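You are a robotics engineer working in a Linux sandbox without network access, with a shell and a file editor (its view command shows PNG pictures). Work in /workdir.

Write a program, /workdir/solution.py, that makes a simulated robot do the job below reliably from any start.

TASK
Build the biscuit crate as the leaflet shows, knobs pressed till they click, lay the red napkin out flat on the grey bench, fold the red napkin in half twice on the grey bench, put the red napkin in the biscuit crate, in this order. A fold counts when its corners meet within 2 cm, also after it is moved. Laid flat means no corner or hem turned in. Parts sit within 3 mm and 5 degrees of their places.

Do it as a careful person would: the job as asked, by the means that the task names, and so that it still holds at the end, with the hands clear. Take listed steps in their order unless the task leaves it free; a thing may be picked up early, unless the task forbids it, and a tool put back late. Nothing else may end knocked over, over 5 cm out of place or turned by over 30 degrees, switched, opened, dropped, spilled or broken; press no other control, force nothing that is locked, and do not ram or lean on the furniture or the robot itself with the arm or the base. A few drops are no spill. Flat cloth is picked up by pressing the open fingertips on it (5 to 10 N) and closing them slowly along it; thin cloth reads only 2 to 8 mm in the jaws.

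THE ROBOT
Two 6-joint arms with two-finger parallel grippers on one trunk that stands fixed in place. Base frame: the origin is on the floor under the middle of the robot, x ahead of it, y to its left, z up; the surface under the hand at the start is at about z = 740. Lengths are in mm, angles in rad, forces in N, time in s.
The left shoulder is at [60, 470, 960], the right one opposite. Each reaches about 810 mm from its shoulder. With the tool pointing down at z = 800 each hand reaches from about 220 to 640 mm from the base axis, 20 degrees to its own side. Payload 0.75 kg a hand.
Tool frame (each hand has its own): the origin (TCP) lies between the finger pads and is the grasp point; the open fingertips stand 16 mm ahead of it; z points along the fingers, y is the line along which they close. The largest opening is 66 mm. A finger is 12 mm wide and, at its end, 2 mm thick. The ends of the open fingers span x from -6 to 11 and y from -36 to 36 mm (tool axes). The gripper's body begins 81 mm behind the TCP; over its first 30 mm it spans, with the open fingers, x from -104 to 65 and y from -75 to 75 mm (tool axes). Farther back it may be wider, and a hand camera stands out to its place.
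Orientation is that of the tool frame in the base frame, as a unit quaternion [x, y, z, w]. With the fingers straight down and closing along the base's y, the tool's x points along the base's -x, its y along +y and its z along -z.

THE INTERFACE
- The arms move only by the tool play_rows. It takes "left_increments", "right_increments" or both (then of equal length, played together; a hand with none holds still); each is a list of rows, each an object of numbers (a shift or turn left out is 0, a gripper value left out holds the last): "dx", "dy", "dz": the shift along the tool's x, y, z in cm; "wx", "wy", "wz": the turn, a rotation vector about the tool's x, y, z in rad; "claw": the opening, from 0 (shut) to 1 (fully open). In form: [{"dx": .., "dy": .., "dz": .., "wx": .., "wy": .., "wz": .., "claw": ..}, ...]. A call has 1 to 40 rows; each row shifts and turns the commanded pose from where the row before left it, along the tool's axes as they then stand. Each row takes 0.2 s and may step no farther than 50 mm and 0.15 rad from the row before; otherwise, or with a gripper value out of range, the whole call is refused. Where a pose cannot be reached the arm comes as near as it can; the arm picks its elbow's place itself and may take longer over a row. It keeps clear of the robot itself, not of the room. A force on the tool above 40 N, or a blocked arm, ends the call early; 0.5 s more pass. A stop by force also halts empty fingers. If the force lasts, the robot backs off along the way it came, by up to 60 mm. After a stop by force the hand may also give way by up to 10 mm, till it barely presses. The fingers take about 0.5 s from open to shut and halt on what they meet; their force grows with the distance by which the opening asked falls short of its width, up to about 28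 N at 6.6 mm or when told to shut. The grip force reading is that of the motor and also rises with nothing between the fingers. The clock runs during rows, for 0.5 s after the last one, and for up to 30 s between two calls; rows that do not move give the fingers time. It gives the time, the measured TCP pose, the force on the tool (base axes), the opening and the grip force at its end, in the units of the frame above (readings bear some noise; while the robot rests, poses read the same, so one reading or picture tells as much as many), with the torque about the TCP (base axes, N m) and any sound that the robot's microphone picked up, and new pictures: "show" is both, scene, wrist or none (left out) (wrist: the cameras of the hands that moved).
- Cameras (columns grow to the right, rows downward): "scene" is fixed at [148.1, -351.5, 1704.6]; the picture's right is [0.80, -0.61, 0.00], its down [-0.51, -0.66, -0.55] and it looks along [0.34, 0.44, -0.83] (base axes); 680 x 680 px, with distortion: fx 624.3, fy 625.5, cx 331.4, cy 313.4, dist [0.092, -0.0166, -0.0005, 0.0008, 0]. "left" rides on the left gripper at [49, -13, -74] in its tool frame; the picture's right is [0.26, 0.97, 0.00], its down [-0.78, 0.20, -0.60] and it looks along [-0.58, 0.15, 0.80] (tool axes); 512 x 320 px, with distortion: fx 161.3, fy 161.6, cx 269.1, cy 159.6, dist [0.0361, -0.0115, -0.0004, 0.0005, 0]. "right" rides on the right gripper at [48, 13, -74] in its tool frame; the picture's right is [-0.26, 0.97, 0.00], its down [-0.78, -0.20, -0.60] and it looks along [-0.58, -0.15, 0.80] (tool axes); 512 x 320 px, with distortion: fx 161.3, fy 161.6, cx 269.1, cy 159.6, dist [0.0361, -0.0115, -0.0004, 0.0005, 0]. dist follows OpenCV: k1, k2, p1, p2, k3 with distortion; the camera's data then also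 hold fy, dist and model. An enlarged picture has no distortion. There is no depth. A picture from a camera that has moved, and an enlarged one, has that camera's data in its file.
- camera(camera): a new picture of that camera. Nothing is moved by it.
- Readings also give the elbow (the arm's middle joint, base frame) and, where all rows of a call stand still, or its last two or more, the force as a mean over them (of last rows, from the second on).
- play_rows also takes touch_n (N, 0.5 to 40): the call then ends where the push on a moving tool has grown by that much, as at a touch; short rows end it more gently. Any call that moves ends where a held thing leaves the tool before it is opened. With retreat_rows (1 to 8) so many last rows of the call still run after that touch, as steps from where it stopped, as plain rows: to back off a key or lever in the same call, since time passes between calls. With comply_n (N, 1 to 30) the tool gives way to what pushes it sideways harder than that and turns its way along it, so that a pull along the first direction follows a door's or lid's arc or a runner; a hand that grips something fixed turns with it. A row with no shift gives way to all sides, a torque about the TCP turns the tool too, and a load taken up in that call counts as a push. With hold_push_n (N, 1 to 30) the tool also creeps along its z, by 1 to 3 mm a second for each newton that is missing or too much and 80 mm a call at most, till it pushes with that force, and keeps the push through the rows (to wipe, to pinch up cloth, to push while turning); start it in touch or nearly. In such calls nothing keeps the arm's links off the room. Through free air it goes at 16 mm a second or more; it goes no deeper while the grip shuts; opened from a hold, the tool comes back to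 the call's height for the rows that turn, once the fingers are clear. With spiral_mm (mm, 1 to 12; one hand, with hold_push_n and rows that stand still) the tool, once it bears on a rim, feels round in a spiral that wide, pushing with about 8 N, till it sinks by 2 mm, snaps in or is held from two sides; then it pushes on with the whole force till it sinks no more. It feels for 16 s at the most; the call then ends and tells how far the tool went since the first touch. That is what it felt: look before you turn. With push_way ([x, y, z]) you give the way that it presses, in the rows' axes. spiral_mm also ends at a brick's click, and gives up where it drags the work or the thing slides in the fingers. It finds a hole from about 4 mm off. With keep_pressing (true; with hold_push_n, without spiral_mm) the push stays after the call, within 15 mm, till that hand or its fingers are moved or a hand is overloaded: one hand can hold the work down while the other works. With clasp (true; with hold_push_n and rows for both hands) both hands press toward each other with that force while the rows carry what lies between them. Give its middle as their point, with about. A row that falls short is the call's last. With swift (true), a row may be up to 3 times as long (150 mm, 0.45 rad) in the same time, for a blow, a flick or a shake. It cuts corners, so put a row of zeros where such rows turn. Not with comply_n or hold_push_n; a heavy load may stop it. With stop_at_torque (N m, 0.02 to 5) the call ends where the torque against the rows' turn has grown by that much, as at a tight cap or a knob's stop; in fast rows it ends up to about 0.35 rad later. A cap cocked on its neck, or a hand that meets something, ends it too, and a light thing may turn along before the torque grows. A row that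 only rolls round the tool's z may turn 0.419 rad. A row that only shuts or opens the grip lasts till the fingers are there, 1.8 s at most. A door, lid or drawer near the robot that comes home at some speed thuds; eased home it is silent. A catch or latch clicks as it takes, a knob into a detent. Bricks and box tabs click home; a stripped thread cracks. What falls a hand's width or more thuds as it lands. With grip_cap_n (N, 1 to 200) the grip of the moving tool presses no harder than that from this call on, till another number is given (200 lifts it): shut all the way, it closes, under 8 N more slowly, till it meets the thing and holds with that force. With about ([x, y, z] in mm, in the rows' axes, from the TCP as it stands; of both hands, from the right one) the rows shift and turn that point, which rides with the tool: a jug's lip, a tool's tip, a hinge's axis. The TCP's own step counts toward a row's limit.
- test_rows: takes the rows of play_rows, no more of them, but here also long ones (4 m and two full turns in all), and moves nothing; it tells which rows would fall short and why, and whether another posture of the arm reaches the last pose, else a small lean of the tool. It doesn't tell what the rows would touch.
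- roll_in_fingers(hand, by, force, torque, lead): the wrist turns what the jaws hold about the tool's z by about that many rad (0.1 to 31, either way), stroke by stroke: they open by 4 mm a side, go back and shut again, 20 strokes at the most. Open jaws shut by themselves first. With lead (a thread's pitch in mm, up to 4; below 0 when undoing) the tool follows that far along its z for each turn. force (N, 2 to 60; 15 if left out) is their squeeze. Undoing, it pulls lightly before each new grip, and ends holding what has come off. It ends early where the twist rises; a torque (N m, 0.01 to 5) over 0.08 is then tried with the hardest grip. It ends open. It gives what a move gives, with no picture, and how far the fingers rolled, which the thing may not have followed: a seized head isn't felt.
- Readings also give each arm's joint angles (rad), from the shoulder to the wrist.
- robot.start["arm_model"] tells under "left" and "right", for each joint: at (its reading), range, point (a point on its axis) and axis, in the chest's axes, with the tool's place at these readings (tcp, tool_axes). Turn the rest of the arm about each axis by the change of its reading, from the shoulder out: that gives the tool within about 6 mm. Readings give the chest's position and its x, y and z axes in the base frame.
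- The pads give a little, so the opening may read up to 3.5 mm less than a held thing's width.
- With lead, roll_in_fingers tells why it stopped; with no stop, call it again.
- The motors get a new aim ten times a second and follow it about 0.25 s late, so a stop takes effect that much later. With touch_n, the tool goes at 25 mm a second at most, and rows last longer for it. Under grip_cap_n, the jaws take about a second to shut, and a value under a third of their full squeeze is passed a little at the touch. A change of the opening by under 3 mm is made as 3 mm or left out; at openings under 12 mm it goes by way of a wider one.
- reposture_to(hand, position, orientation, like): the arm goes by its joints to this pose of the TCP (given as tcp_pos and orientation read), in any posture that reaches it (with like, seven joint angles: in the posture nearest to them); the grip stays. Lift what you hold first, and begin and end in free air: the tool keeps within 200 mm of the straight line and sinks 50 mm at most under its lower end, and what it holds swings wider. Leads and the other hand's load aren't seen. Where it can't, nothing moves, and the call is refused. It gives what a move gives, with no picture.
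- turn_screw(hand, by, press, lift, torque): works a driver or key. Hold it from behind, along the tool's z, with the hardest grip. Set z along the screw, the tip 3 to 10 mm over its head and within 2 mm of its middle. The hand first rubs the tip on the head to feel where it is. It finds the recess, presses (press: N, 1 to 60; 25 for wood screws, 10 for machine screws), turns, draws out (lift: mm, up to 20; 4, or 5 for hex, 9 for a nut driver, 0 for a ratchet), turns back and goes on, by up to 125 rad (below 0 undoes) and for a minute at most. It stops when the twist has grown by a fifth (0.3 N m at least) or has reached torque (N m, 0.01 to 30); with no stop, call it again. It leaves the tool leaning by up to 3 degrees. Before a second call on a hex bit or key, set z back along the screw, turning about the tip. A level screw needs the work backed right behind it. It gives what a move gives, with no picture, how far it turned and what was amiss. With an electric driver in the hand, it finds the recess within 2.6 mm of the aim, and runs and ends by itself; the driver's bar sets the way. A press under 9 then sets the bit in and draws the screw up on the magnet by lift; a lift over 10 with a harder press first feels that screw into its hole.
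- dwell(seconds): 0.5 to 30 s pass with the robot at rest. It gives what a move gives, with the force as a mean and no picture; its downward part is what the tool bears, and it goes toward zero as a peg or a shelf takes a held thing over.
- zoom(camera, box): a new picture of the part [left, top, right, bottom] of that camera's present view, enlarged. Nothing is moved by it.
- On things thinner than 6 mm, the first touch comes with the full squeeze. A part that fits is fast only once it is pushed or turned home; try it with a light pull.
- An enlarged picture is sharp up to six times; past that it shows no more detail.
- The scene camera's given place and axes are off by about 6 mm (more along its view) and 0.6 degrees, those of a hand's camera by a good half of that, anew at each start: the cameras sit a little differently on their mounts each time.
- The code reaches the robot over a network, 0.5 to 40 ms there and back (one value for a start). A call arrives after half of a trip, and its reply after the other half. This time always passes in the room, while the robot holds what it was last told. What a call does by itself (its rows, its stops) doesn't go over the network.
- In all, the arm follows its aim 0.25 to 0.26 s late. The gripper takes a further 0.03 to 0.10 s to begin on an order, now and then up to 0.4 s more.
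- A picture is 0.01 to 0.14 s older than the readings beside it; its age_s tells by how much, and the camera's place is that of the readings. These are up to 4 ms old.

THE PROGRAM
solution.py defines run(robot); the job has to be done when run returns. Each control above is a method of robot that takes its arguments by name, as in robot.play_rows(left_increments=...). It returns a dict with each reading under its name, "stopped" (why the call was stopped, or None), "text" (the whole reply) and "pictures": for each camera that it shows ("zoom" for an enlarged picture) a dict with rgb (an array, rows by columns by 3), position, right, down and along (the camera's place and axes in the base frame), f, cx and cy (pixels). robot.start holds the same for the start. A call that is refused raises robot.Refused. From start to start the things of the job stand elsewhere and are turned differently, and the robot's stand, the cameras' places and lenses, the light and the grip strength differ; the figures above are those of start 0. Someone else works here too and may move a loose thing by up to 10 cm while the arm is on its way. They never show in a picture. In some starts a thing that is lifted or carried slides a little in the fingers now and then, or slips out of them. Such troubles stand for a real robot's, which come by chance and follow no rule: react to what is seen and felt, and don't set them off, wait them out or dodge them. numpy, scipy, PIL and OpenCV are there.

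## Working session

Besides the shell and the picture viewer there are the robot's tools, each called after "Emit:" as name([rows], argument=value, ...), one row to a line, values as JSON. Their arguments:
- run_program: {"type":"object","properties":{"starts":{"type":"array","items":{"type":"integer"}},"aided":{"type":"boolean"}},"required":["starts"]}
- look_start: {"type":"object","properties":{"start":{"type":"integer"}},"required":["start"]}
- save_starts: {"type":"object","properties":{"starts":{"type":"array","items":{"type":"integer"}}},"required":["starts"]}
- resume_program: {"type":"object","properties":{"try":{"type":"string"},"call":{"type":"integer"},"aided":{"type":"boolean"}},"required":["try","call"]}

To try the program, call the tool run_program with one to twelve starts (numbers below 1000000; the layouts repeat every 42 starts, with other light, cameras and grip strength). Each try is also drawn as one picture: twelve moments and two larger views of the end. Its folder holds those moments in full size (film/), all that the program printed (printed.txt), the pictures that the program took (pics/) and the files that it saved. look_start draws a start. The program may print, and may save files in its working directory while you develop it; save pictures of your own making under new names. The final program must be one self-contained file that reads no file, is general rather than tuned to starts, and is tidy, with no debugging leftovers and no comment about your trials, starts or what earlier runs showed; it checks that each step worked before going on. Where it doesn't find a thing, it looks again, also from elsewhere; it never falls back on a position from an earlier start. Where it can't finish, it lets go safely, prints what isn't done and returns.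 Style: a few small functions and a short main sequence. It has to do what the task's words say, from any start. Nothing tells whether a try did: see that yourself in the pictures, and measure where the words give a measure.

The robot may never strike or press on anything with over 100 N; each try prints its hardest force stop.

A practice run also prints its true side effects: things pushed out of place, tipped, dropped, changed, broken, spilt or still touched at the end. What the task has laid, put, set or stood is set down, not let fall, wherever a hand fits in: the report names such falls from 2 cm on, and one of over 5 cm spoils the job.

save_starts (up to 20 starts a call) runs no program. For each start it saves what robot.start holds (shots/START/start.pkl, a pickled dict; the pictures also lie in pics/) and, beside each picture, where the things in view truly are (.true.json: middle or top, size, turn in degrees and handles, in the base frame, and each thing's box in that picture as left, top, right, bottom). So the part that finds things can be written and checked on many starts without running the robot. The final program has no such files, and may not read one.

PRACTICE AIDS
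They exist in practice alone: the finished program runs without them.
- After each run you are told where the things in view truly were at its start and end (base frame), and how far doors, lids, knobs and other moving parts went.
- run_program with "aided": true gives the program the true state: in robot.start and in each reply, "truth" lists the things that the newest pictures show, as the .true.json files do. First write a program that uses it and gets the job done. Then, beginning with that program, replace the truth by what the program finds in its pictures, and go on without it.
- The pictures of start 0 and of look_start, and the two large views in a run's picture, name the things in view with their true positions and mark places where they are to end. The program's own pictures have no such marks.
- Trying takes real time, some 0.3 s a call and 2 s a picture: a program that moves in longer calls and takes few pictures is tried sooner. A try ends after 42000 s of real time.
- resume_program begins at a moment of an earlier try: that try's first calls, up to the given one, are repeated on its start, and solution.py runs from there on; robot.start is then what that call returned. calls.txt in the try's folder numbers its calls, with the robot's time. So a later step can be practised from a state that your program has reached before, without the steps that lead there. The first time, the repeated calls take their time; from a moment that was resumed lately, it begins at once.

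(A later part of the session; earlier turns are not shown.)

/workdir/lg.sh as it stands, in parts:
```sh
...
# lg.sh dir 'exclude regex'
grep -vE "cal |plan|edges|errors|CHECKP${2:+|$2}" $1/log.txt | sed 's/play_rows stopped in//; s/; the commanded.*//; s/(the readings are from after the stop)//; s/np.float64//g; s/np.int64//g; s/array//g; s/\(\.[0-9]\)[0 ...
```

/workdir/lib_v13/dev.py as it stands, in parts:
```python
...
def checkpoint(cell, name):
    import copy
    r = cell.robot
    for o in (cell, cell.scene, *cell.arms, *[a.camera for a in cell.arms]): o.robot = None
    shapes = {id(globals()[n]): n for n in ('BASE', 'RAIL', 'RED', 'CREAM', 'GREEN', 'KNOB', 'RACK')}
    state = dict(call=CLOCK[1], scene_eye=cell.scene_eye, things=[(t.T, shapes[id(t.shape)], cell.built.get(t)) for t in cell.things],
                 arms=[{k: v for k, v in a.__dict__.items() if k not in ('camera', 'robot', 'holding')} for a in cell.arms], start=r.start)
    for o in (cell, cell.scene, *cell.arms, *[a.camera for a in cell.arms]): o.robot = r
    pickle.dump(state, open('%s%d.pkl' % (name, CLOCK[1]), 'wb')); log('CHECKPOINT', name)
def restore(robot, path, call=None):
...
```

Emit:
run_program(starts=[2,4,7,9,13,16,18,22,26,29,34,38], aided=true)

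```text
start 2: the program ran to its end; ended at 2034 s after 1399 calls; force stops 0; side effects: none; picture: runs/101_start2/film.png
truly, at the start (base frame, mm): crate base middle [460.0, 90.0, 779.0], turned -100.0 degrees; green fir side middle [475.0, 405.0, 773.0], turned 0.0 degrees; red star side middle [475.0, 370.0, 773.0], turned 0.0 degrees; cream arched side middle [475.0, 335.0, 784.0], turned 0.0 degrees; green fir side middle [475.0, 300.0, 773.0], turned 0.0 degrees; handle rail middle [475.0, 486.0, 781.0], turned 0.0 degrees; handle rail middle [475.0, 443.0, 781.0], turned 0.0 degrees; red corner knob middle [286.0, 512.0, 751.0], turned 104.0 degrees; red corner knob middle [305.0, 384.0, 759.0], turned 51.0 degrees; red corner knob middle [274.0, 318.0, 751.0], turned -160.0 degrees; red corner knob middle [280.0, 243.0, 751.0], turned -152.0 degrees; red napkin middle [483.0, -229.0, 757.0], its own corners [[442.0, -255.0, 740.0], [388.0, -229.0, 757.0], [435.0, -199.0, 771.0], [572.0, -304.0, 741.0]], 25% lying open; grey bench top [645.0, 30.0, 740.0], turned 90.0 degrees; biscuit crate top [460.0, 90.0, 749.0], turned -100.0 degrees; crate parts board middle [450.0, 390.0, 750.0], turned -90.0 degrees
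truly, at the end (base frame, mm): crate base middle [382.0, -389.0, 779.0], turned -94.0 degrees; green fir side middle [375.0, -504.0, 775.0], turned 176.0 degrees; red star side middle [267.0, -381.0, 775.0], turned -94.0 degrees; cream arched side middle [497.0, -395.0, 786.0], turned -93.0 degrees; green fir side middle [389.0, -275.0, 775.0], turned -3.0 degrees; handle rail middle [376.0, -504.0, 822.0], turned 177.0 degrees; handle rail middle [390.0, -274.0, 822.0], turned -4.0 degrees; red corner knob middle [260.0, -497.0, 824.0], turned -162.0 degrees; red corner knob middle [504.0, -281.0, 823.0], turned 55.0 degrees; red corner knob middle [490.0, -511.0, 823.0], turned 3.0 degrees; red corner knob middle [275.0, -267.0, 823.0], turned -126.0 degrees; red napkin middle [399.0, -126.0, 742.0], its own corners [[310.0, -89.0, 741.0], [601.0, -125.0, 747.0], [381.0, -204.0, 741.0], [231.0, -117.0, 674.0]], 65% lying open; grey bench top [645.0, 30.0, 740.0], turned 90.0 degrees; crate parts board middle [450.0, 390.0, 750.0], turned -90.0 degrees
Not done: the napkin is not laid flat.

start 4: the program ran to its end; ended at 1911 s after 1287 calls; force stops 3, the hardest at 49 N; side effects: none; picture: runs/101_start4/film.png
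truly, at the start (base frame, mm): crate base middle [402.0, 104.0, 779.0], turned -93.0 degrees; green fir side middle [475.0, 405.0, 773.0], turned 0.0 degrees; red star side middle [475.0, 370.0, 773.0], turned 0.0 degrees; cream arched side middle [475.0, 335.0, 784.0], turned 0.0 degrees; green fir side middle [475.0, 300.0, 773.0], turned 0.0 degrees; handle rail middle [475.0, 486.0, 781.0], turned 0.0 degrees; handle rail middle [475.0, 443.0, 781.0], turned 0.0 degrees; red corner knob middle [310.0, 470.0, 762.0], turned -90.0 degrees; red corner knob middle [364.0, 251.0, 751.0], turned -106.0 degrees; red corner knob middle [300.0, 333.0, 759.0], turned -122.0 degrees; red corner knob middle [302.0, 524.0, 751.0], turned 61.0 degrees; red napkin middle [483.0, -229.0, 757.0], its own corners [[441.0, -255.0, 740.0], [388.0, -229.0, 757.0], [434.0, -199.0, 771.0], [572.0, -304.0, 741.0]], 25% lying open; grey bench top [645.0, 30.0, 740.0], turned 90.0 degrees; biscuit crate top [402.0, 104.0, 749.0], turned -93.0 degrees; crate parts board middle [450.0, 390.0, 750.0], turned -90.0 degrees
truly, at the end (base frame, mm): crate base middle [368.0, -407.0, 779.0], turned -93.0 degrees; green fir side middle [362.0, -523.0, 775.0], turned 177.0 degrees; red star side middle [254.0, -402.0, 775.0], turned -93.0 degrees; cream arched side middle [484.0, -413.0, 786.0], turned 87.0 degrees; green fir side middle [375.0, -293.0, 775.0], turned -3.0 degrees; handle rail middle [363.0, -523.0, 822.0], turned 177.0 degrees; handle rail middle [375.0, -292.0, 821.0], turned -3.0 degrees; red corner knob middle [259.0, -287.0, 823.0], turned -141.0 degrees; red corner knob middle [248.0, -516.0, 823.0], turned -77.0 degrees; red corner knob middle [477.0, -528.0,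 823.0], turned 105.0 degrees; red corner knob middle [489.0, -298.0, 823.0], turned 168.0 degrees; red napkin middle [415.0, -9.0, 742.0], its own corners [[489.0, -177.0, 749.0], [490.0, -174.0, 747.0], [490.0, 161.0, 741.0], [470.0, 138.0, 759.0]], 51% lying open; grey bench top [645.0, 30.0, 740.0], turned 90.0 degrees; biscuit crate top [368.0, -407.0, 749.0], turned -93.0 degrees; crate parts board middle [450.0, 390.0, 750.0], turned -90.0 degrees
Not done: the napkin is not neatly folded.

start 7: the program ran to its end; ended at 1923 s after 1426 calls; force stops 0; side effects: none; picture: runs/101_start7/film.png
truly, at the start (base frame, mm): crate base middle [476.0, 62.0, 779.0], turned -84.0 degrees; green fir side middle [499.0, 402.0, 773.0], turned -1.0 degrees; red star side middle [498.0, 367.0, 773.0], turned -1.0 degrees; cream arched side middle [497.0, 332.0, 784.0], turned -1.0 degrees; green fir side middle [496.0, 297.0, 773.0], turned -1.0 degrees; handle rail middle [501.0, 483.0, 781.0], turned -1.0 degrees; handle rail middle [500.0, 440.0, 781.0], turned -1.0 degrees; red corner knob middle [361.0, 208.0, 751.0], turned -113.0 degrees; red corner knob middle [282.0, 258.0, 751.0], turned -77.0 degrees; red corner knob middle [343.0, 455.0, 759.0], turned 124.0 degrees; red corner knob middle [320.0, 407.0, 759.0], turned 24.0 degrees; red napkin middle [425.0, -206.0, 754.0], its own corners [[397.0, -250.0, 741.0], [331.0, -202.0, 741.0], [399.0, -81.0, 747.0], [529.0, -258.0, 743.0]], 35% lying open; grey bench top [645.0, 30.0, 740.0], turned 90.0 degrees; biscuit crate top [476.0, 62.0, 749.0], turned -84.0 degrees
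truly, at the end (base frame, mm): crate base middle [379.0, -387.0, 779.0], turned -93.0 degrees; green fir side middle [375.0, -502.0, 775.0], turned 177.0 degrees; red star side middle [265.0, -382.0, 775.0], turned -93.0 degrees; cream arched side middle [494.0, -392.0, 786.0], turned -93.0 degrees; green fir side middle [386.0, -272.0, 775.0], turned -3.0 degrees; handle rail middle [374.0, -501.0, 822.0], turned 177.0 degrees; handle rail middle [386.0, -272.0, 822.0], turned -3.0 degrees; red corner knob middle [356.0, 225.0, 751.0], turned 107.0 degrees; red corner knob middle [500.0, -278.0, 823.0], turned 110.0 degrees; red corner knob middle [259.0, -496.0, 824.0], turned 74.0 degrees; red corner knob middle [270.0, -266.0, 823.0], turned -132.0 degrees; red napkin middle [327.0, 150.0, 759.0], its own corners [[362.0, 208.0, 741.0], [355.0, 94.0, 765.0], [329.0, 113.0, 760.0], [310.0, 142.0, 740.0]], 16% lying open; grey bench top [645.0, 30.0, 740.0], turned 90.0 degrees; biscuit crate top [379.0, -387.0, 749.0], turned -93.0 degrees; crate parts board middle [473.0, 388.0, 750.0], turned -92.0 degrees
BUILD FAILED not all knobs are on
Not done: the napkin is not laid flat.

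start 9: the program ran to its end; ended at 1915 s after 1272 calls; force stops 2, the hardest at 49 N; side effects: none; picture: runs/101_start9/film.png
truly, at the start (base frame, mm): crate base middle [463.0, 80.0, 779.0], turned -98.0 degrees; green fir side middle [472.0, 407.0, 773.0], turned -3.0 degrees; red star side middle [471.0, 372.0, 773.0], turned -3.0 degrees; cream arched side middle [469.0, 337.0, 784.0], turned -3.0 degrees; green fir side middle [467.0, 303.0, 773.0], turned -3.0 degrees; handle rail middle [477.0, 488.0, 781.0], turned -3.0 degrees; handle rail middle [475.0, 445.0, 781.0], turned -3.0 degrees; red corner knob middle [268.0, 470.0, 751.0], turned -178.0 degrees; red corner knob middle [308.0, 428.0, 762.0], turned -93.0 degrees; red corner knob middle [290.0, 337.0, 759.0], turned -26.0 degrees; red corner knob middle [316.0, 277.0, 751.0], turned -80.0 degrees; red napkin middle [483.0, -229.0, 757.0], its own corners [[441.0, -255.0, 740.0], [388.0, -229.0, 757.0], [434.0, -199.0, 771.0], [572.0, -304.0, 741.0]], 25% lying open; grey bench top [645.0, 30.0, 740.0], turned 90.0 degrees; biscuit crate top [463.0, 80.0, 749.0], turned -98.0 degrees; crate parts board middle [447.0, 394.0, 750.0], turned -93.0 degrees
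truly, at the end (base frame, mm): crate base middle [374.0, -403.0, 779.0], turned -93.0 degrees; green fir side middle [368.0, -518.0, 775.0], turned 177.0 degrees; red star side middle [259.0, -397.0, 775.0], turned -93.0 degrees; cream arched side middle [489.0, -409.0, 786.0], turned 87.0 degrees; green fir side middle [380.0, -288.0, 775.0], turned -3.0 degrees; handle rail middle [367.0, -518.0, 822.0], turned 177.0 degrees; handle rail middle [380.0, -289.0, 822.0], turned -3.0 degrees; red corner knob middle [265.0, -282.0, 823.0], turned -84.0 degrees; red corner knob middle [495.0, -295.0, 823.0], turned -17.0 degrees; red corner knob middle [253.0, -512.0, 823.0], turned 43.0 degrees; red corner knob middle [482.0, -524.0, 823.0], turned -176.0 degrees; red napkin middle [442.0, 0.0, 741.0], its own corners [[610.0, -166.0, 744.0], [278.0, -164.0, 746.0], [277.0, 170.0, 741.0], [609.0, 157.0, 747.0]], 100% lying open; grey bench top [645.0, 30.0, 740.0], turned 90.0 degrees; crate parts board middle [444.0, 394.0, 750.0], turned -93.0 degrees
Not done: the napkin is not laid flat.

start 13: the program ran to its end; ended at 1970 s after 1210 calls; force stops 0; side effects: none; picture: runs/101_start13/film.png
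truly, at the start (base frame, mm): crate base middle [464.0, 87.0, 779.0], turned -101.0 degrees; green fir side middle [499.0, 437.0, 773.0], turned 0.0 degrees; red star side middle [499.0, 402.0, 773.0], turned 0.0 degrees; cream arched side middle [499.0, 367.0, 784.0], turned 0.0 degrees; green fir side middle [500.0, 332.0, 773.0], turned 0.0 degrees; handle rail middle [499.0, 518.0, 781.0], turned 0.0 degrees; handle rail middle [499.0, 475.0, 781.0], turned 0.0 degrees; red corner knob middle [296.0, 506.0, 751.0], turned -63.0 degrees; red corner knob middle [282.0, 429.0, 751.0], turned -5.0 degrees; red corner knob middle [377.0, 285.0, 751.0], turned -68.0 degrees; red corner knob middle [286.0, 331.0, 751.0], turned 159.0 degrees; red napkin middle [483.0, -229.0, 757.0], its own corners [[441.0, -255.0, 740.0], [388.0, -229.0, 757.0], [434.0, -199.0, 771.0], [572.0, -304.0, 741.0]], 25% lying open; grey bench top [645.0, 30.0, 740.0], turned 90.0 degrees; biscuit crate top [464.0, 87.0, 749.0], turned -101.0 degrees; crate parts board middle [474.0, 422.0, 750.0], turned -90.0 degrees
truly, at the end (base frame, mm): crate base middle [370.0, -406.0, 779.0], turned -93.0 degrees; green fir side middle [364.0, -521.0, 775.0], turned 177.0 degrees; red star side middle [255.0, -401.0, 775.0], turned -93.0 degrees; cream arched side middle [485.0, -410.0, 786.0], turned 87.0 degrees; green fir side middle [375.0, -291.0, 775.0], turned -3.0 degrees; handle rail middle [364.0, -521.0, 821.0], turned 177.0 degrees; handle rail middle [375.0, -291.0, 822.0], turned -3.0 degrees; red corner knob middle [249.0, -515.0, 823.0], turned 47.0 degrees; red corner knob middle [490.0, -296.0, 823.0], turned 63.0 degrees; red corner knob middle [479.0, -526.0, 823.0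], turned -50.0 degrees; red corner knob middle [260.0, -286.0, 823.0], turned 121.0 degrees; red napkin middle [483.0, -20.0, 743.0], its own corners [[559.0, 116.0, 762.0], [335.0, 142.0, 741.0], [336.0, -119.0, 741.0], [589.0, -155.0, 768.0]], 72% lying open; grey bench top [645.0, 30.0, 740.0], turned 90.0 degrees; crate parts board middle [474.0, 422.0, 750.0], turned -90.0 degrees
Not done: the napkin is not laid flat.

start 16: the program ran to its end; ended at 1983 s after 1294 calls; force stops 5, the hardest at 47 N; side effects: none; picture: runs/101_start16/film.png
truly, at the start (base frame, mm): crate base middle [457.0, 93.0, 779.0], turned -81.0 degrees; green fir side middle [475.0, 405.0, 773.0], turned 0.0 degrees; red star side middle [475.0, 370.0, 773.0], turned 0.0 degrees; cream arched side middle [475.0, 335.0, 784.0], turned 0.0 degrees; green fir side middle [475.0, 300.0, 773.0], turned 0.0 degrees; handle rail middle [475.0, 486.0, 781.0], turned 0.0 degrees; handle rail middle [475.0, 443.0, 781.0], turned 0.0 degrees; red corner knob middle [265.0, 424.0, 751.0], turned -172.0 degrees; red corner knob middle [291.0, 516.0, 751.0], turned -15.0 degrees; red corner knob middle [339.0, 390.0, 759.0], turned -54.0 degrees; red corner knob middle [300.0, 259.0, 754.0], turned -113.0 degrees; red napkin middle [443.0, -265.0, 761.0], its own corners [[398.0, -285.0, 741.0], [368.0, -265.0, 769.0], [448.0, -151.0, 741.0], [533.0, -303.0, 741.0]], 29% lying open; grey bench top [645.0, 30.0, 740.0], turned 90.0 degrees; biscuit crate top [457.0, 93.0, 749.0], turned -81.0 degrees
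truly, at the end (base frame, mm): crate base middle [381.0, -393.0, 779.0], turned -93.0 degrees; green fir side middle [375.0, -507.0, 775.0], turned 177.0 degrees; red star side middle [267.0, -387.0, 775.0], turned -93.0 degrees; cream arched side middle [496.0, -399.0, 786.0], turned 87.0 degrees; green fir side middle [389.0, -278.0, 775.0], turned -3.0 degrees; handle rail middle [374.0, -508.0, 822.0], turned 177.0 degrees; handle rail middle [388.0, -278.0, 822.0], turned -3.0 degrees; red corner knob middle [490.0, -514.0, 823.0], turned 11.0 degrees; red corner knob middle [503.0, -284.0, 823.0], turned 127.0 degrees; red corner knob middle [260.0, -501.0, 823.0], turned 38.0 degrees; red corner knob middle [273.0, -271.0, 823.0], turned -99.0 degrees; red napkin middle [429.0, 33.0, 749.0], its own corners [[495.0, -68.0, 741.0], [481.0, -65.0, 741.0], [502.0, 20.0, 741.0], [550.0, 105.0, 749.0]], 33% lying open; grey bench top [645.0, 30.0, 740.0], turned 90.0 degrees; biscuit crate top [381.0, -393.0, 749.0], turned -93.0 degrees; crate parts board middle [450.0, 390.0, 750.0], turned -90.0 degrees
Not done: the napkin is not neatly folded.

start 18: the program ran to its end; ended at 2045 s after 1292 calls; force stops 0; side effects: none; picture: runs/101_start18/film.png
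truly, at the start (base frame, mm): crate base middle [475.0, 59.0, 779.0], turned -89.0 degrees; green fir side middle [482.0, 411.0, 773.0], turned 6.0 degrees; red star side middle [486.0, 376.0, 773.0], turned 6.0 degrees; cream arched side middle [490.0, 341.0, 784.0], turned 6.0 degrees; green fir side middle [493.0, 306.0, 773.0], turned 6.0 degrees; handle rail middle [474.0, 491.0, 781.0], turned 6.0 degrees; handle rail middle [478.0, 449.0, 781.0], turned 6.0 degrees; red corner knob middle [297.0, 482.0, 759.0], turned -33.0 degrees; red corner knob middle [267.0, 439.0, 751.0], turned -53.0 degrees; red corner knob middle [308.0, 364.0, 759.0], turned 156.0 degrees; red corner knob middle [284.0, 276.0, 751.0], turned 171.0 degrees; red napkin middle [444.0, -237.0, 755.0], its own corners [[398.0, -278.0, 741.0], [349.0, -212.0, 741.0], [450.0, -148.0, 741.0], [531.0, -289.0, 741.0]], 32% lying open; grey bench top [645.0, 30.0, 740.0], turned 90.0 degrees; biscuit crate top [475.0, 59.0, 749.0], turned -89.0 degrees; crate parts board middle [459.0, 393.0, 750.0], turned -84.0 degrees
truly, at the end (base frame, mm): crate base middle [377.0, -394.0, 779.0], turned -93.0 degrees; green fir side middle [373.0, -509.0, 775.0], turned 177.0 degrees; red star side middle [262.0, -390.0, 775.0], turned -93.0 degrees; cream arched side middle [492.0, -400.0, 786.0], turned -93.0 degrees; green fir side middle [383.0, -279.0, 775.0], turned -3.0 degrees; handle rail middle [372.0, -509.0, 821.0], turned 177.0 degrees; handle rail middle [383.0, -280.0, 822.0], turned -3.0 degrees; red corner knob middle [257.0, -504.0, 823.0], turned 65.0 degrees; red corner knob middle [267.0, -274.0, 823.0], turned -42.0 degrees; red corner knob middle [497.0, -284.0, 823.0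], turned 50.0 degrees; red corner knob middle [487.0, -514.0, 823.0], turned -22.0 degrees; red napkin middle [486.0, 15.0, 742.0], its own corners [[298.0, -128.0, 741.0], [620.0, -158.0, 741.0], [667.0, 153.0, 741.0], [362.0, 188.0, 749.0]], 96% lying open; grey bench top [645.0, 30.0, 740.0], turned 90.0 degrees; biscuit crate top [377.0, -394.0, 749.0], turned -93.0 degrees; crate parts board middle [459.0, 393.0, 750.0], turned -84.0 degrees
Not done: the napkin is not laid flat.

start 22: the program ran to its end; ended at 1520 s after 1048 calls; force stops 1, the hardest at 47 N; side effects: none; picture: runs/101_start22/film.png
truly, at the start (base frame, mm): crate base middle [481.0, 47.0, 779.0], turned -86.0 degrees; green fir side middle [477.0, 427.0, 773.0], turned -2.0 degrees; red star side middle [476.0, 392.0, 773.0], turned -2.0 degrees; cream arched side middle [475.0, 357.0, 784.0], turned -2.0 degrees; green fir side middle [474.0, 322.0, 773.0], turned -2.0 degrees; handle rail middle [480.0, 508.0, 781.0], turned -2.0 degrees; handle rail middle [479.0, 465.0, 781.0], turned -2.0 degrees; red corner knob middle [341.0, 517.0, 759.0], turned 17.0 degrees; red corner knob middle [282.0, 369.0, 753.0], turned 142.0 degrees; red corner knob middle [333.0, 344.0, 759.0], turned 16.0 degrees; red corner knob middle [309.0, 257.0, 751.0], turned -137.0 degrees; red napkin middle [483.0, -229.0, 757.0], its own corners [[441.0, -255.0, 740.0], [388.0, -229.0, 757.0], [434.0, -199.0, 771.0], [572.0, -304.0, 741.0]], 25% lying open; grey bench top [645.0, 30.0, 740.0], turned 90.0 degrees; biscuit crate top [481.0, 47.0, 749.0], turned -86.0 degrees; crate parts board middle [452.0, 413.0, 750.0], turned -92.0 degrees
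truly, at the end (base frame, mm): crate base middle [373.0, -401.0, 779.0], turned -93.0 degrees; green fir side middle [366.0, -517.0, 775.0], turned 177.0 degrees; red star side middle [258.0, -396.0, 775.0], turned -93.0 degrees; cream arched side middle [488.0, -408.0, 786.0], turned 87.0 degrees; green fir side middle [379.0, -286.0, 775.0], turned -3.0 degrees; handle rail middle [366.0, -517.0, 821.0], turned 177.0 degrees; handle rail middle [379.0, -287.0, 822.0], turned -3.0 degrees; red corner knob middle [494.0, -293.0, 823.0], turned -2.0 degrees; red corner knob middle [264.0, -280.0, 823.0], turned 81.0 degrees; red corner knob middle [251.0, -510.0, 823.0], turned 26.0 degrees; red corner knob middle [481.0, -522.0, 823.0], turned 92.0 degrees; red napkin middle [367.0, -397.0, 757.0], its own corners [[429.0, -473.0, 751.0], [411.0, -479.0, 751.0], [428.0, -467.0, 751.0], [424.0, -478.0, 751.0]], 25% lying open; grey bench top [645.0, 30.0, 740.0], turned 90.0 degrees; biscuit crate top [373.0, -401.0, 749.0], turned -93.0 degrees; crate parts board middle [452.0, 413.0, 750.0], turned -92.0 degrees
stowed [1510.8, 1042]

start 26: the program ran to its end; ended at 2073 s after 1290 calls; force stops 2, the hardest at 52 N; side effects: none; picture: runs/101_start26/film.png
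truly, at the start (base frame, mm): crate base middle [446.0, 95.0, 779.0], turned -90.0 degrees; green fir side middle [475.0, 405.0, 773.0], turned 0.0 degrees; red star side middle [475.0, 370.0, 773.0], turned 0.0 degrees; cream arched side middle [475.0, 335.0, 784.0], turned 0.0 degrees; green fir side middle [475.0, 300.0, 773.0], turned 0.0 degrees; handle rail middle [475.0, 486.0, 781.0], turned 0.0 degrees; handle rail middle [475.0, 443.0, 781.0], turned 0.0 degrees; red corner knob middle [310.0, 470.0, 762.0], turned -90.0 degrees; red corner knob middle [310.0, 417.0, 762.0], turned -90.0 degrees; red corner knob middle [278.0, 513.0, 751.0], turned -180.0 degrees; red corner knob middle [272.0, 318.0, 754.0], turned 147.0 degrees; red napkin middle [414.0, -251.0, 755.0], its own corners [[397.0, -292.0, 741.0], [324.0, -241.0, 741.0], [349.0, -167.0, 741.0], [556.0, -302.0, 741.0]], 31% lying open; grey bench top [645.0, 30.0, 740.0], turned 90.0 degrees; biscuit crate top [446.0, 95.0, 749.0], turned -90.0 degrees; crate parts board middle [450.0, 390.0, 750.0], turned -90.0 degrees
truly, at the end (base frame, mm): crate base middle [407.0, -378.0, 779.0], turned -100.0 degrees; green fir side middle [387.0, -491.0, 775.0], turned 170.0 degrees; red star side middle [294.0, -359.0, 775.0], turned -100.0 degrees; cream arched side middle [521.0, -398.0, 786.0], turned 80.0 degrees; green fir side middle [426.0, -265.0, 775.0], turned -10.0 degrees; handle rail middle [387.0, -492.0, 822.0], turned 170.0 degrees; handle rail middle [427.0, -265.0, 822.0], turned -10.0 degrees; red corner knob middle [274.0, -472.0, 823.0], turned 122.0 degrees; red corner knob middle [540.0, -284.0, 823.0], turned 169.0 degrees; red corner knob middle [501.0, -511.0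, 823.0], turned 88.0 degrees; red corner knob middle [313.0, -245.0, 823.0], turned 114.0 degrees; red napkin middle [525.0, -24.0, 747.0], its own corners [[462.0, -131.0, 744.0], [332.0, 60.0, 741.0], [586.0, 150.0, 745.0], [613.0, -113.0, 760.0]], 59% lying open; grey bench top [645.0, 30.0, 740.0], turned 90.0 degrees; crate parts board middle [448.0, 390.0, 750.0], turned -90.0 degrees
Not done: the napkin is not laid flat.

start 29: the program ran to its end; ended at 2020 s after 1286 calls; force stops 1, the hardest at 40 N; side effects: none; picture: runs/101_start29/film.png
truly, at the start (base frame, mm): crate base middle [446.0, 82.0, 779.0], turned -92.0 degrees; green fir side middle [475.0, 405.0, 773.0], turned 0.0 degrees; red star side middle [475.0, 370.0, 773.0], turned 0.0 degrees; cream arched side middle [475.0, 335.0, 784.0], turned 0.0 degrees; green fir side middle [475.0, 300.0, 773.0], turned 0.0 degrees; handle rail middle [475.0, 486.0, 781.0], turned 0.0 degrees; handle rail middle [475.0, 443.0, 781.0], turned 0.0 degrees; red corner knob middle [310.0, 470.0, 762.0], turned -90.0 degrees; red corner knob middle [418.0, 258.0, 751.0], turned -155.0 degrees; red corner knob middle [324.0, 391.0, 759.0], turned 116.0 degrees; red corner knob middle [310.0, 310.0, 762.0], turned -90.0 degrees; red napkin middle [433.0, -210.0, 756.0], its own corners [[394.0, -251.0, 741.0], [335.0, -190.0, 742.0], [381.0, -106.0, 741.0], [548.0, -275.0, 741.0]], 33% lying open; grey bench top [645.0, 30.0, 740.0], turned 90.0 degrees; biscuit crate top [446.0, 82.0, 749.0], turned -92.0 degrees; crate parts board middle [450.0, 390.0, 750.0], turned -90.0 degrees
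truly, at the end (base frame, mm): crate base middle [389.0, -391.0, 779.0], turned -94.0 degrees; green fir side middle [382.0, -505.0, 775.0], turned 176.0 degrees; red star side middle [275.0, -384.0, 775.0], turned -94.0 degrees; cream arched side middle [504.0, -398.0, 786.0], turned 86.0 degrees; green fir side middle [397.0, -276.0, 775.0], turned -4.0 degrees; handle rail middle [382.0, -506.0, 822.0], turned 176.0 degrees; handle rail middle [397.0, -277.0, 822.0], turned -4.0 degrees; red corner knob middle [267.0, -498.0, 823.0], turned 80.0 degrees; red corner knob middle [511.0, -284.0, 823.0], turned 110.0 degrees; red corner knob middle [496.0, -513.0, 823.0], turned 91.0 degrees; red corner knob middle [282.0, -269.0, 823.0], turned -109.0 degrees; red napkin middle [429.0, 2.0, 746.0], its own corners [[508.0, -67.0, 755.0], [507.0, -71.0, 745.0], [490.0, -87.0, 741.0], [485.0, -75.0, 742.0]], 25% lying open; grey bench top [645.0, 30.0, 740.0], turned 90.0 degrees; biscuit crate top [389.0, -391.0, 749.0], turned -94.0 degrees; crate parts board middle [449.0, 390.0, 750.0], turned -90.0 degrees
Not done: the napkin is not neatly folded.

start 34: the program ran to its end; ended at 862 s after 768 calls; force stops 0; side effects: none; picture: runs/101_start34/film.png
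truly, at the start (base frame, mm): crate base middle [490.0, 48.0, 779.0], turned -100.0 degrees; green fir side middle [495.0, 395.0, 773.0], turned 1.0 degrees; red star side middle [495.0, 360.0, 773.0], turned 1.0 degrees; cream arched side middle [496.0, 325.0, 784.0], turned 1.0 degrees; green fir side middle [496.0, 290.0, 773.0], turned 1.0 degrees; handle rail middle [494.0, 476.0, 781.0], turned 1.0 degrees; handle rail middle [494.0, 433.0, 781.0], turned 1.0 degrees; red corner knob middle [283.0, 494.0, 751.0], turned 36.0 degrees; red corner knob middle [327.0, 439.0, 759.0], turned 80.0 degrees; red corner knob middle [292.0, 372.0, 754.0], turned 148.0 degrees; red corner knob middle [331.0, 298.0, 762.0], turned -89.0 degrees; red napkin middle [483.0, -229.0, 757.0], its own corners [[441.0, -255.0, 740.0], [388.0, -229.0, 757.0], [434.0, -199.0, 771.0], [572.0, -304.0, 741.0]], 25% lying open; grey bench top [645.0, 30.0, 740.0], turned 90.0 degrees; biscuit crate top [490.0, 48.0, 749.0], turned -100.0 degrees; crate parts board middle [470.0, 379.0, 750.0], turned -89.0 degrees
truly, at the end (base frame, mm): crate base middle [325.0, 240.0, 779.0], turned -103.0 degrees; green fir side middle [301.0, 128.0, 775.0], turned -13.0 degrees; red star side middle [213.0, 266.0, 775.0], turned -103.0 degrees; cream arched side middle [437.0, 215.0, 786.0], turned -103.0 degrees; green fir side middle [349.0, 352.0, 775.0], turned -13.0 degrees; handle rail middle [300.0, 127.0, 821.0], turned -13.0 degrees; handle rail middle [350.0, 352.0, 822.0], turned -13.0 degrees; red corner knob middle [412.0, 102.0, 823.0], turned -150.0 degrees; red corner knob middle [462.0, 327.0, 823.0], turned 82.0 degrees; red corner knob middle [238.0, 377.0, 823.0],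 turned 119.0 degrees; red corner knob middle [187.0, 153.0, 823.0], turned -138.0 degrees; red napkin middle [625.0, -350.0, 758.0], its own corners [[596.0, -266.0, 741.0], [546.0, -353.0, 741.0], [585.0, -431.0, 756.0], [699.0, -314.0, 741.0]], 20% lying open; grey bench top [645.0, 30.0, 740.0], turned 90.0 degrees; biscuit crate top [325.0, 240.0, 749.0], turned -103.0 degrees; crate parts board middle [484.0, 449.0, 750.0], turned -104.0 degrees
Not done: a part of the crate is out of the right arm's reach.

start 38: the program ran to its end; ended at 2012 s after 1534 calls; force stops 1, the hardest at 40 N; side effects: crate knob2 is still touched; picture: runs/101_start38/film.png
truly, at the start (base frame, mm): crate base middle [494.0, 142.0, 779.0], turned -96.0 degrees; green fir side middle [492.0, 432.0, 773.0], turned 0.0 degrees; red star side middle [492.0, 397.0, 773.0], turned 0.0 degrees; cream arched side middle [492.0, 362.0, 784.0], turned 0.0 degrees; green fir side middle [492.0, 327.0, 773.0], turned 0.0 degrees; handle rail middle [491.0, 513.0, 781.0], turned 0.0 degrees; handle rail middle [491.0, 470.0, 781.0], turned 0.0 degrees; red corner knob middle [271.0, 471.0, 751.0], turned 142.0 degrees; red corner knob middle [337.0, 460.0, 759.0], turned 113.0 degrees; red corner knob middle [327.0, 389.0, 762.0], turned -90.0 degrees; red corner knob middle [285.0, 310.0, 751.0], turned 11.0 degrees; red napkin middle [413.0, -216.0, 758.0], its own corners [[361.0, -244.0, 740.0], [333.0, -154.0, 741.0], [446.0, -141.0, 741.0], [499.0, -302.0, 741.0]], 32% lying open; grey bench top [645.0, 30.0, 740.0], turned 90.0 degrees; biscuit crate top [494.0, 142.0, 749.0], turned -96.0 degrees; crate parts board middle [467.0, 417.0, 750.0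], turned -90.0 degrees
truly, at the end (base frame, mm): crate base middle [372.0, -396.0, 779.0], turned -92.0 degrees; green fir side middle [369.0, -512.0, 775.0], turned 178.0 degrees; red star side middle [257.0, -393.0, 775.0], turned -92.0 degrees; cream arched side middle [487.0, -400.0, 786.0], turned 88.0 degrees; green fir side middle [377.0, -282.0, 775.0], turned -2.0 degrees; handle rail middle [368.0, -512.0, 822.0], turned 178.0 degrees; handle rail middle [376.0, -282.0, 822.0], turned -2.0 degrees; red corner knob middle [483.0, -515.0, 823.0], turned 99.0 degrees; red corner knob middle [253.0, -507.0, 823.0], turned 86.0 degrees; red corner knob middle [142.0, 80.0, 59.0], turned -136.0 degrees; red corner knob middle [491.0, -285.0, 823.0], turned 27.0 degrees; red napkin middle [469.0, 29.0, 744.0], its own corners [[571.0, 148.0, 770.0], [590.0, -123.0, 744.0], [280.0, -99.0, 742.0], [364.0, 224.0, 742.0]], 79% lying open; grey bench top [645.0, 30.0, 740.0], turned 90.0 degrees; crate parts board middle [465.0, 416.0, 750.0], turned -89.0 degrees
Not done: the napkin is not laid flat.
```

```bash
cd /workdir; for d in runs/101_*; do echo "=== $d"; grep -E "CHECKPOINT|RETRY|FAILED|STOWED|WAY|force on" $d/log.txt | sed 's/CHECKPOINT //; s/play_rows stopped in//' | cut -c1-110 | awk '{printf "%s | ", $0} END {print ""}' | sed 's/  */ /g'; done
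```

```text
=== runs/101_start13
 353 #350 walls | 633 #560 built | 665 #580 room | 903 #699 flat | 944 #725 once | 1023 #771 twice | 1023 #771 WAY A | 1028 #775 RETRY stow_napkin the napkin is not neatly folded | 1960 #1204 RETRY stow_napkin the napkin is not laid flat | 1960 #1204 FAILED the napkin is not laid flat | 
=== runs/101_start16
 421 #398 walls | 706 #610 built | 707 #611 STOP reposture_to stopped (left hand): the force on the tool passed its limit at 40 N (the readin | 752 #640 room | 788 #663 RETRY stow_napkin the right arm cannot reach [ 641. -461. 758.] | 835 #695 STOP row 6 (right hand): the force on the tool passed its limit at 45 N (the readings are from a | 993 #769 STOP row 7 (right hand): the force on the tool passed its limit at 40 N (the readings are from a | 1322 #923 STOP row 6 (left hand): the force on the tool passed its limit at 45 N (the readings are from af | 1489 #1003 STOP row 7 (left hand): the force on the tool passed its limit at 47 N (the readings are from a | 1506 #1015 flat | 1550 #1043 once | 1628 #1089 twice | 1628 #1089 WAY A | 1637 #1095 RETRY stow_napkin the napkin is not neatly folded | 1814 #1186 flat | 1857 #1214 once | 1969 #1284 twice | 1969 #1284 WAY B | 1979 #1290 RETRY stow_napkin the napkin is not neatly folded | 1979 #1290 FAILED the napkin is not neatly folded | 
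=== runs/101_start18
 373 #376 walls | 630 #574 built | 672 #599 room | 1141 #831 flat | 1184 #859 once | 1192 #865 RETRY stow_napkin the napkin is not neatly folded | 1422 #975 flat | 1464 #1003 once | 1579 #1072 twice | 1579 #1072 WAY B | 1589 #1078 RETRY stow_napkin the napkin is not neatly folded | 2035 #1286 RETRY stow_napkin the napkin is not laid flat | 2035 #1286 FAILED the napkin is not laid flat | 
=== runs/101_start2
 345 #366 walls | 772 #698 RETRY fit_knobs the left arm finds no way to [275. -41. 905.] | 781 #705 built | 812 #725 room | 1193 #916 flat | 1248 #945 once | 1326 #991 twice | 1326 #991 WAY B | 1334 #997 RETRY stow_napkin the napkin is not neatly folded | 1671 #1170 flat | 1675 #1174 RETRY stow_napkin the napkin is not neatly folded | 1688 #1187 flat | 1692 #1191 RETRY stow_napkin the napkin is not neatly folded | 1704 #1204 flat | 1708 #1208 RETRY stow_napkin the napkin is not neatly folded | 1720 #1221 flat | 1724 #1225 RETRY stow_napkin the napkin is not neatly folded | 1736 #1238 flat | 1740 #1242 RETRY stow_napkin the napkin is not neatly folded | 1752 #1255 flat | 1801 #1283 RETRY stow_napkin a hand has met something | 2024 #1393 RETRY stow_napkin the napkin is not laid flat | 2024 #1393 FAILED the napkin is not laid flat | 
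=== runs/101_start22
 404 #392 walls | 716 #625 built | 748 #645 room | 1127 #828 STOP row 7 (left hand): the force on the tool passed its limit at 47 N (the readings are from af | 1309 #924 flat | 1351 #952 once | 1445 #1006 twice | 1445 #1006 WAY A | 1511 #1042 STOWED | 
=== runs/101_start26
 359 #363 walls | 640 #575 built | 672 #595 room | 1581 #1046 STOP row 7 (left hand): the force on the tool passed its limit at 52 N (the readings are from a | 1938 #1227 STOP row 6 (right hand): the force on the tool passed its limit at 40 N (the readings are from | 2064 #1284 RETRY stow_napkin the napkin is not laid flat | 2064 #1284 FAILED the napkin is not laid flat | 
=== runs/101_start29
 334 #345 walls | 584 #542 built | 615 #562 room | 949 #725 flat | 988 #751 once | 992 #755 RETRY stow_napkin the napkin is not neatly folded | 1460 #975 flat | 1499 #1001 once | 1569 #1044 twice | 1569 #1044 WAY B | 1574 #1048 RETRY stow_napkin the napkin is not neatly folded | 1663 #1095 STOP row 7 (right hand): the force on the tool passed its limit at 40 N (the readings are from | 1890 #1206 flat | 1930 #1232 once | 2010 #1278 twice | 2010 #1278 WAY A | 2014 #1282 RETRY stow_napkin the napkin is not neatly folded | 2014 #1282 FAILED the napkin is not neatly folded | 
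=== runs/101_start34
 240 #240 RETRY <lambda> a side or a rail is not where it was | 351 #358 walls | 810 #721 built | 824 #733 RETRY make_room a part of the crate is out of the right arm's reach | 841 #748 RETRY make_room a part of the crate is out of the right arm's reach | 857 #763 RETRY make_room a part of the crate is out of the right arm's reach | 857 #763 FAILED a part of the crate is out of the right arm's reach | 
=== runs/101_start38
 366 #362 walls | 1525 #1273 RETRY fit_knobs not all knobs are on | 1601 #1332 built | 1630 #1351 room | 1873 #1467 STOP row 7 (right hand): the force on the tool passed its limit at 40 N (the readings are from | 2002 #1528 RETRY stow_napkin the napkin is not laid flat | 2002 #1528 FAILED the napkin is not laid flat | 
=== runs/101_start4
 382 #376 walls | 663 #602 built | 700 #626 room | 1219 #900 STOP row 8 (right hand): the force on the tool passed its limit at 42 N (the readings are from a | 1451 #1023 STOP row 8 (right hand): the force on the tool passed its limit at 49 N (the readings are from | 1485 #1040 flat | 1527 #1069 once | 1534 #1075 RETRY stow_napkin the napkin is not neatly folded | 1823 #1231 STOP row 7 (right hand): the force on the tool passed its limit at 48 N (the readings are from | 1857 #1249 flat | 1899 #1277 once | 1907 #1283 RETRY stow_napkin the napkin is not neatly folded | 1907 #1283 FAILED the napkin is not neatly folded | 
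=== runs/101_start7
 386 #396 walls | 484 #467 RETRY fit_knobs the left arm finds no way to [287. -43. 905.] | 861 #776 RETRY fit_knobs not all knobs are on | 1102 #973 RETRY fit_knobs not all knobs are on | 1102 #973 BUILD FAILED not all knobs are on | 1109 #979 built | 1139 #998 room | 1394 #1125 flat | 1434 #1153 once | 1441 #1159 RETRY stow_napkin the napkin is not neatly folded | 1721 #1300 flat | 1762 #1328 once | 1842 #1376 twice | 1842 #1376 WAY B | 1850 #1382 RETRY stow_napkin the napkin is not neatly folded | 1915 #1420 RETRY stow_napkin the napkin is not laid flat | 1915 #1420 FAILED the napkin is not laid flat | 
=== runs/101_start9
 347 #348 walls | 836 #699 built | 871 #720 room | 1159 #861 flat | 1197 #886 once | 1270 #929 twice | 1270 #929 WAY A | 1275 #933 RETRY stow_napkin the napkin is not neatly folded | 1460 #1029 STOP row 7 (left hand): the force on the tool passed its limit at 49 N (the readings are from a | 1490 #1044 flat | 1528 #1070 once | 1588 #1108 RETRY stow_napkin the napkin is not neatly folded | 1882 #1256 STOP row 6 (left hand): the force on the tool passed its limit at 48 N (the readings are from a | 1906 #1266 RETRY stow_napkin the napkin is not laid flat | 1906 #1266 FAILED the napkin is not laid flat | 
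```

```bash
cd /workdir; for d in runs/101_*; do echo $d $(stat -c %y $d/solution.py | cut -c12-19) $(stat -c %y $d/log.txt | cut -c6-19) $(ls -t --time-style=full-iso -l $d/*.jpg | sed -n '1p;$p' | awk '{print substr($7,1,8)}'); done; nproc; uptime; free -g
```

```text
runs/101_start13 05:52:40 01-02 07:37:09 07:36:32 05:52:56
runs/101_start16 05:52:18 01-02 07:33:07 07:33:04 05:52:30
runs/101_start18 05:52:18 01-02 07:36:51 07:36:13 05:52:31
runs/101_start2 05:52:42 01-02 07:25:37 07:24:51 05:52:56
runs/101_start22 05:52:42 01-02 07:09:23 07:09:23 05:52:59
runs/101_start26 05:52:41 01-02 07:31:52 07:31:07 05:52:57
runs/101_start29 05:52:20 01-02 07:42:36 07:42:35 05:52:33
runs/101_start34 05:52:20 01-02 06:17:21 06:17:16 05:52:35
runs/101_start38 05:52:20 01-02 07:13:38 07:12:37 05:52:35
runs/101_start4 05:52:19 01-02 07:22:33 07:22:31 05:52:35
runs/101_start7 05:52:41 01-02 07:13:30 07:13:26 05:52:59
runs/101_start9 05:52:39 01-02 07:27:32 07:27:05 05:52:52
2
 21:22:42 up 1 day,  3:55,  0 users,  load average: 0.00, 0.00, 0.00
               total        used        free      shared  buff/cache   available
Mem:               3           0           3           0           0           3
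Swap:              0           0           0
```

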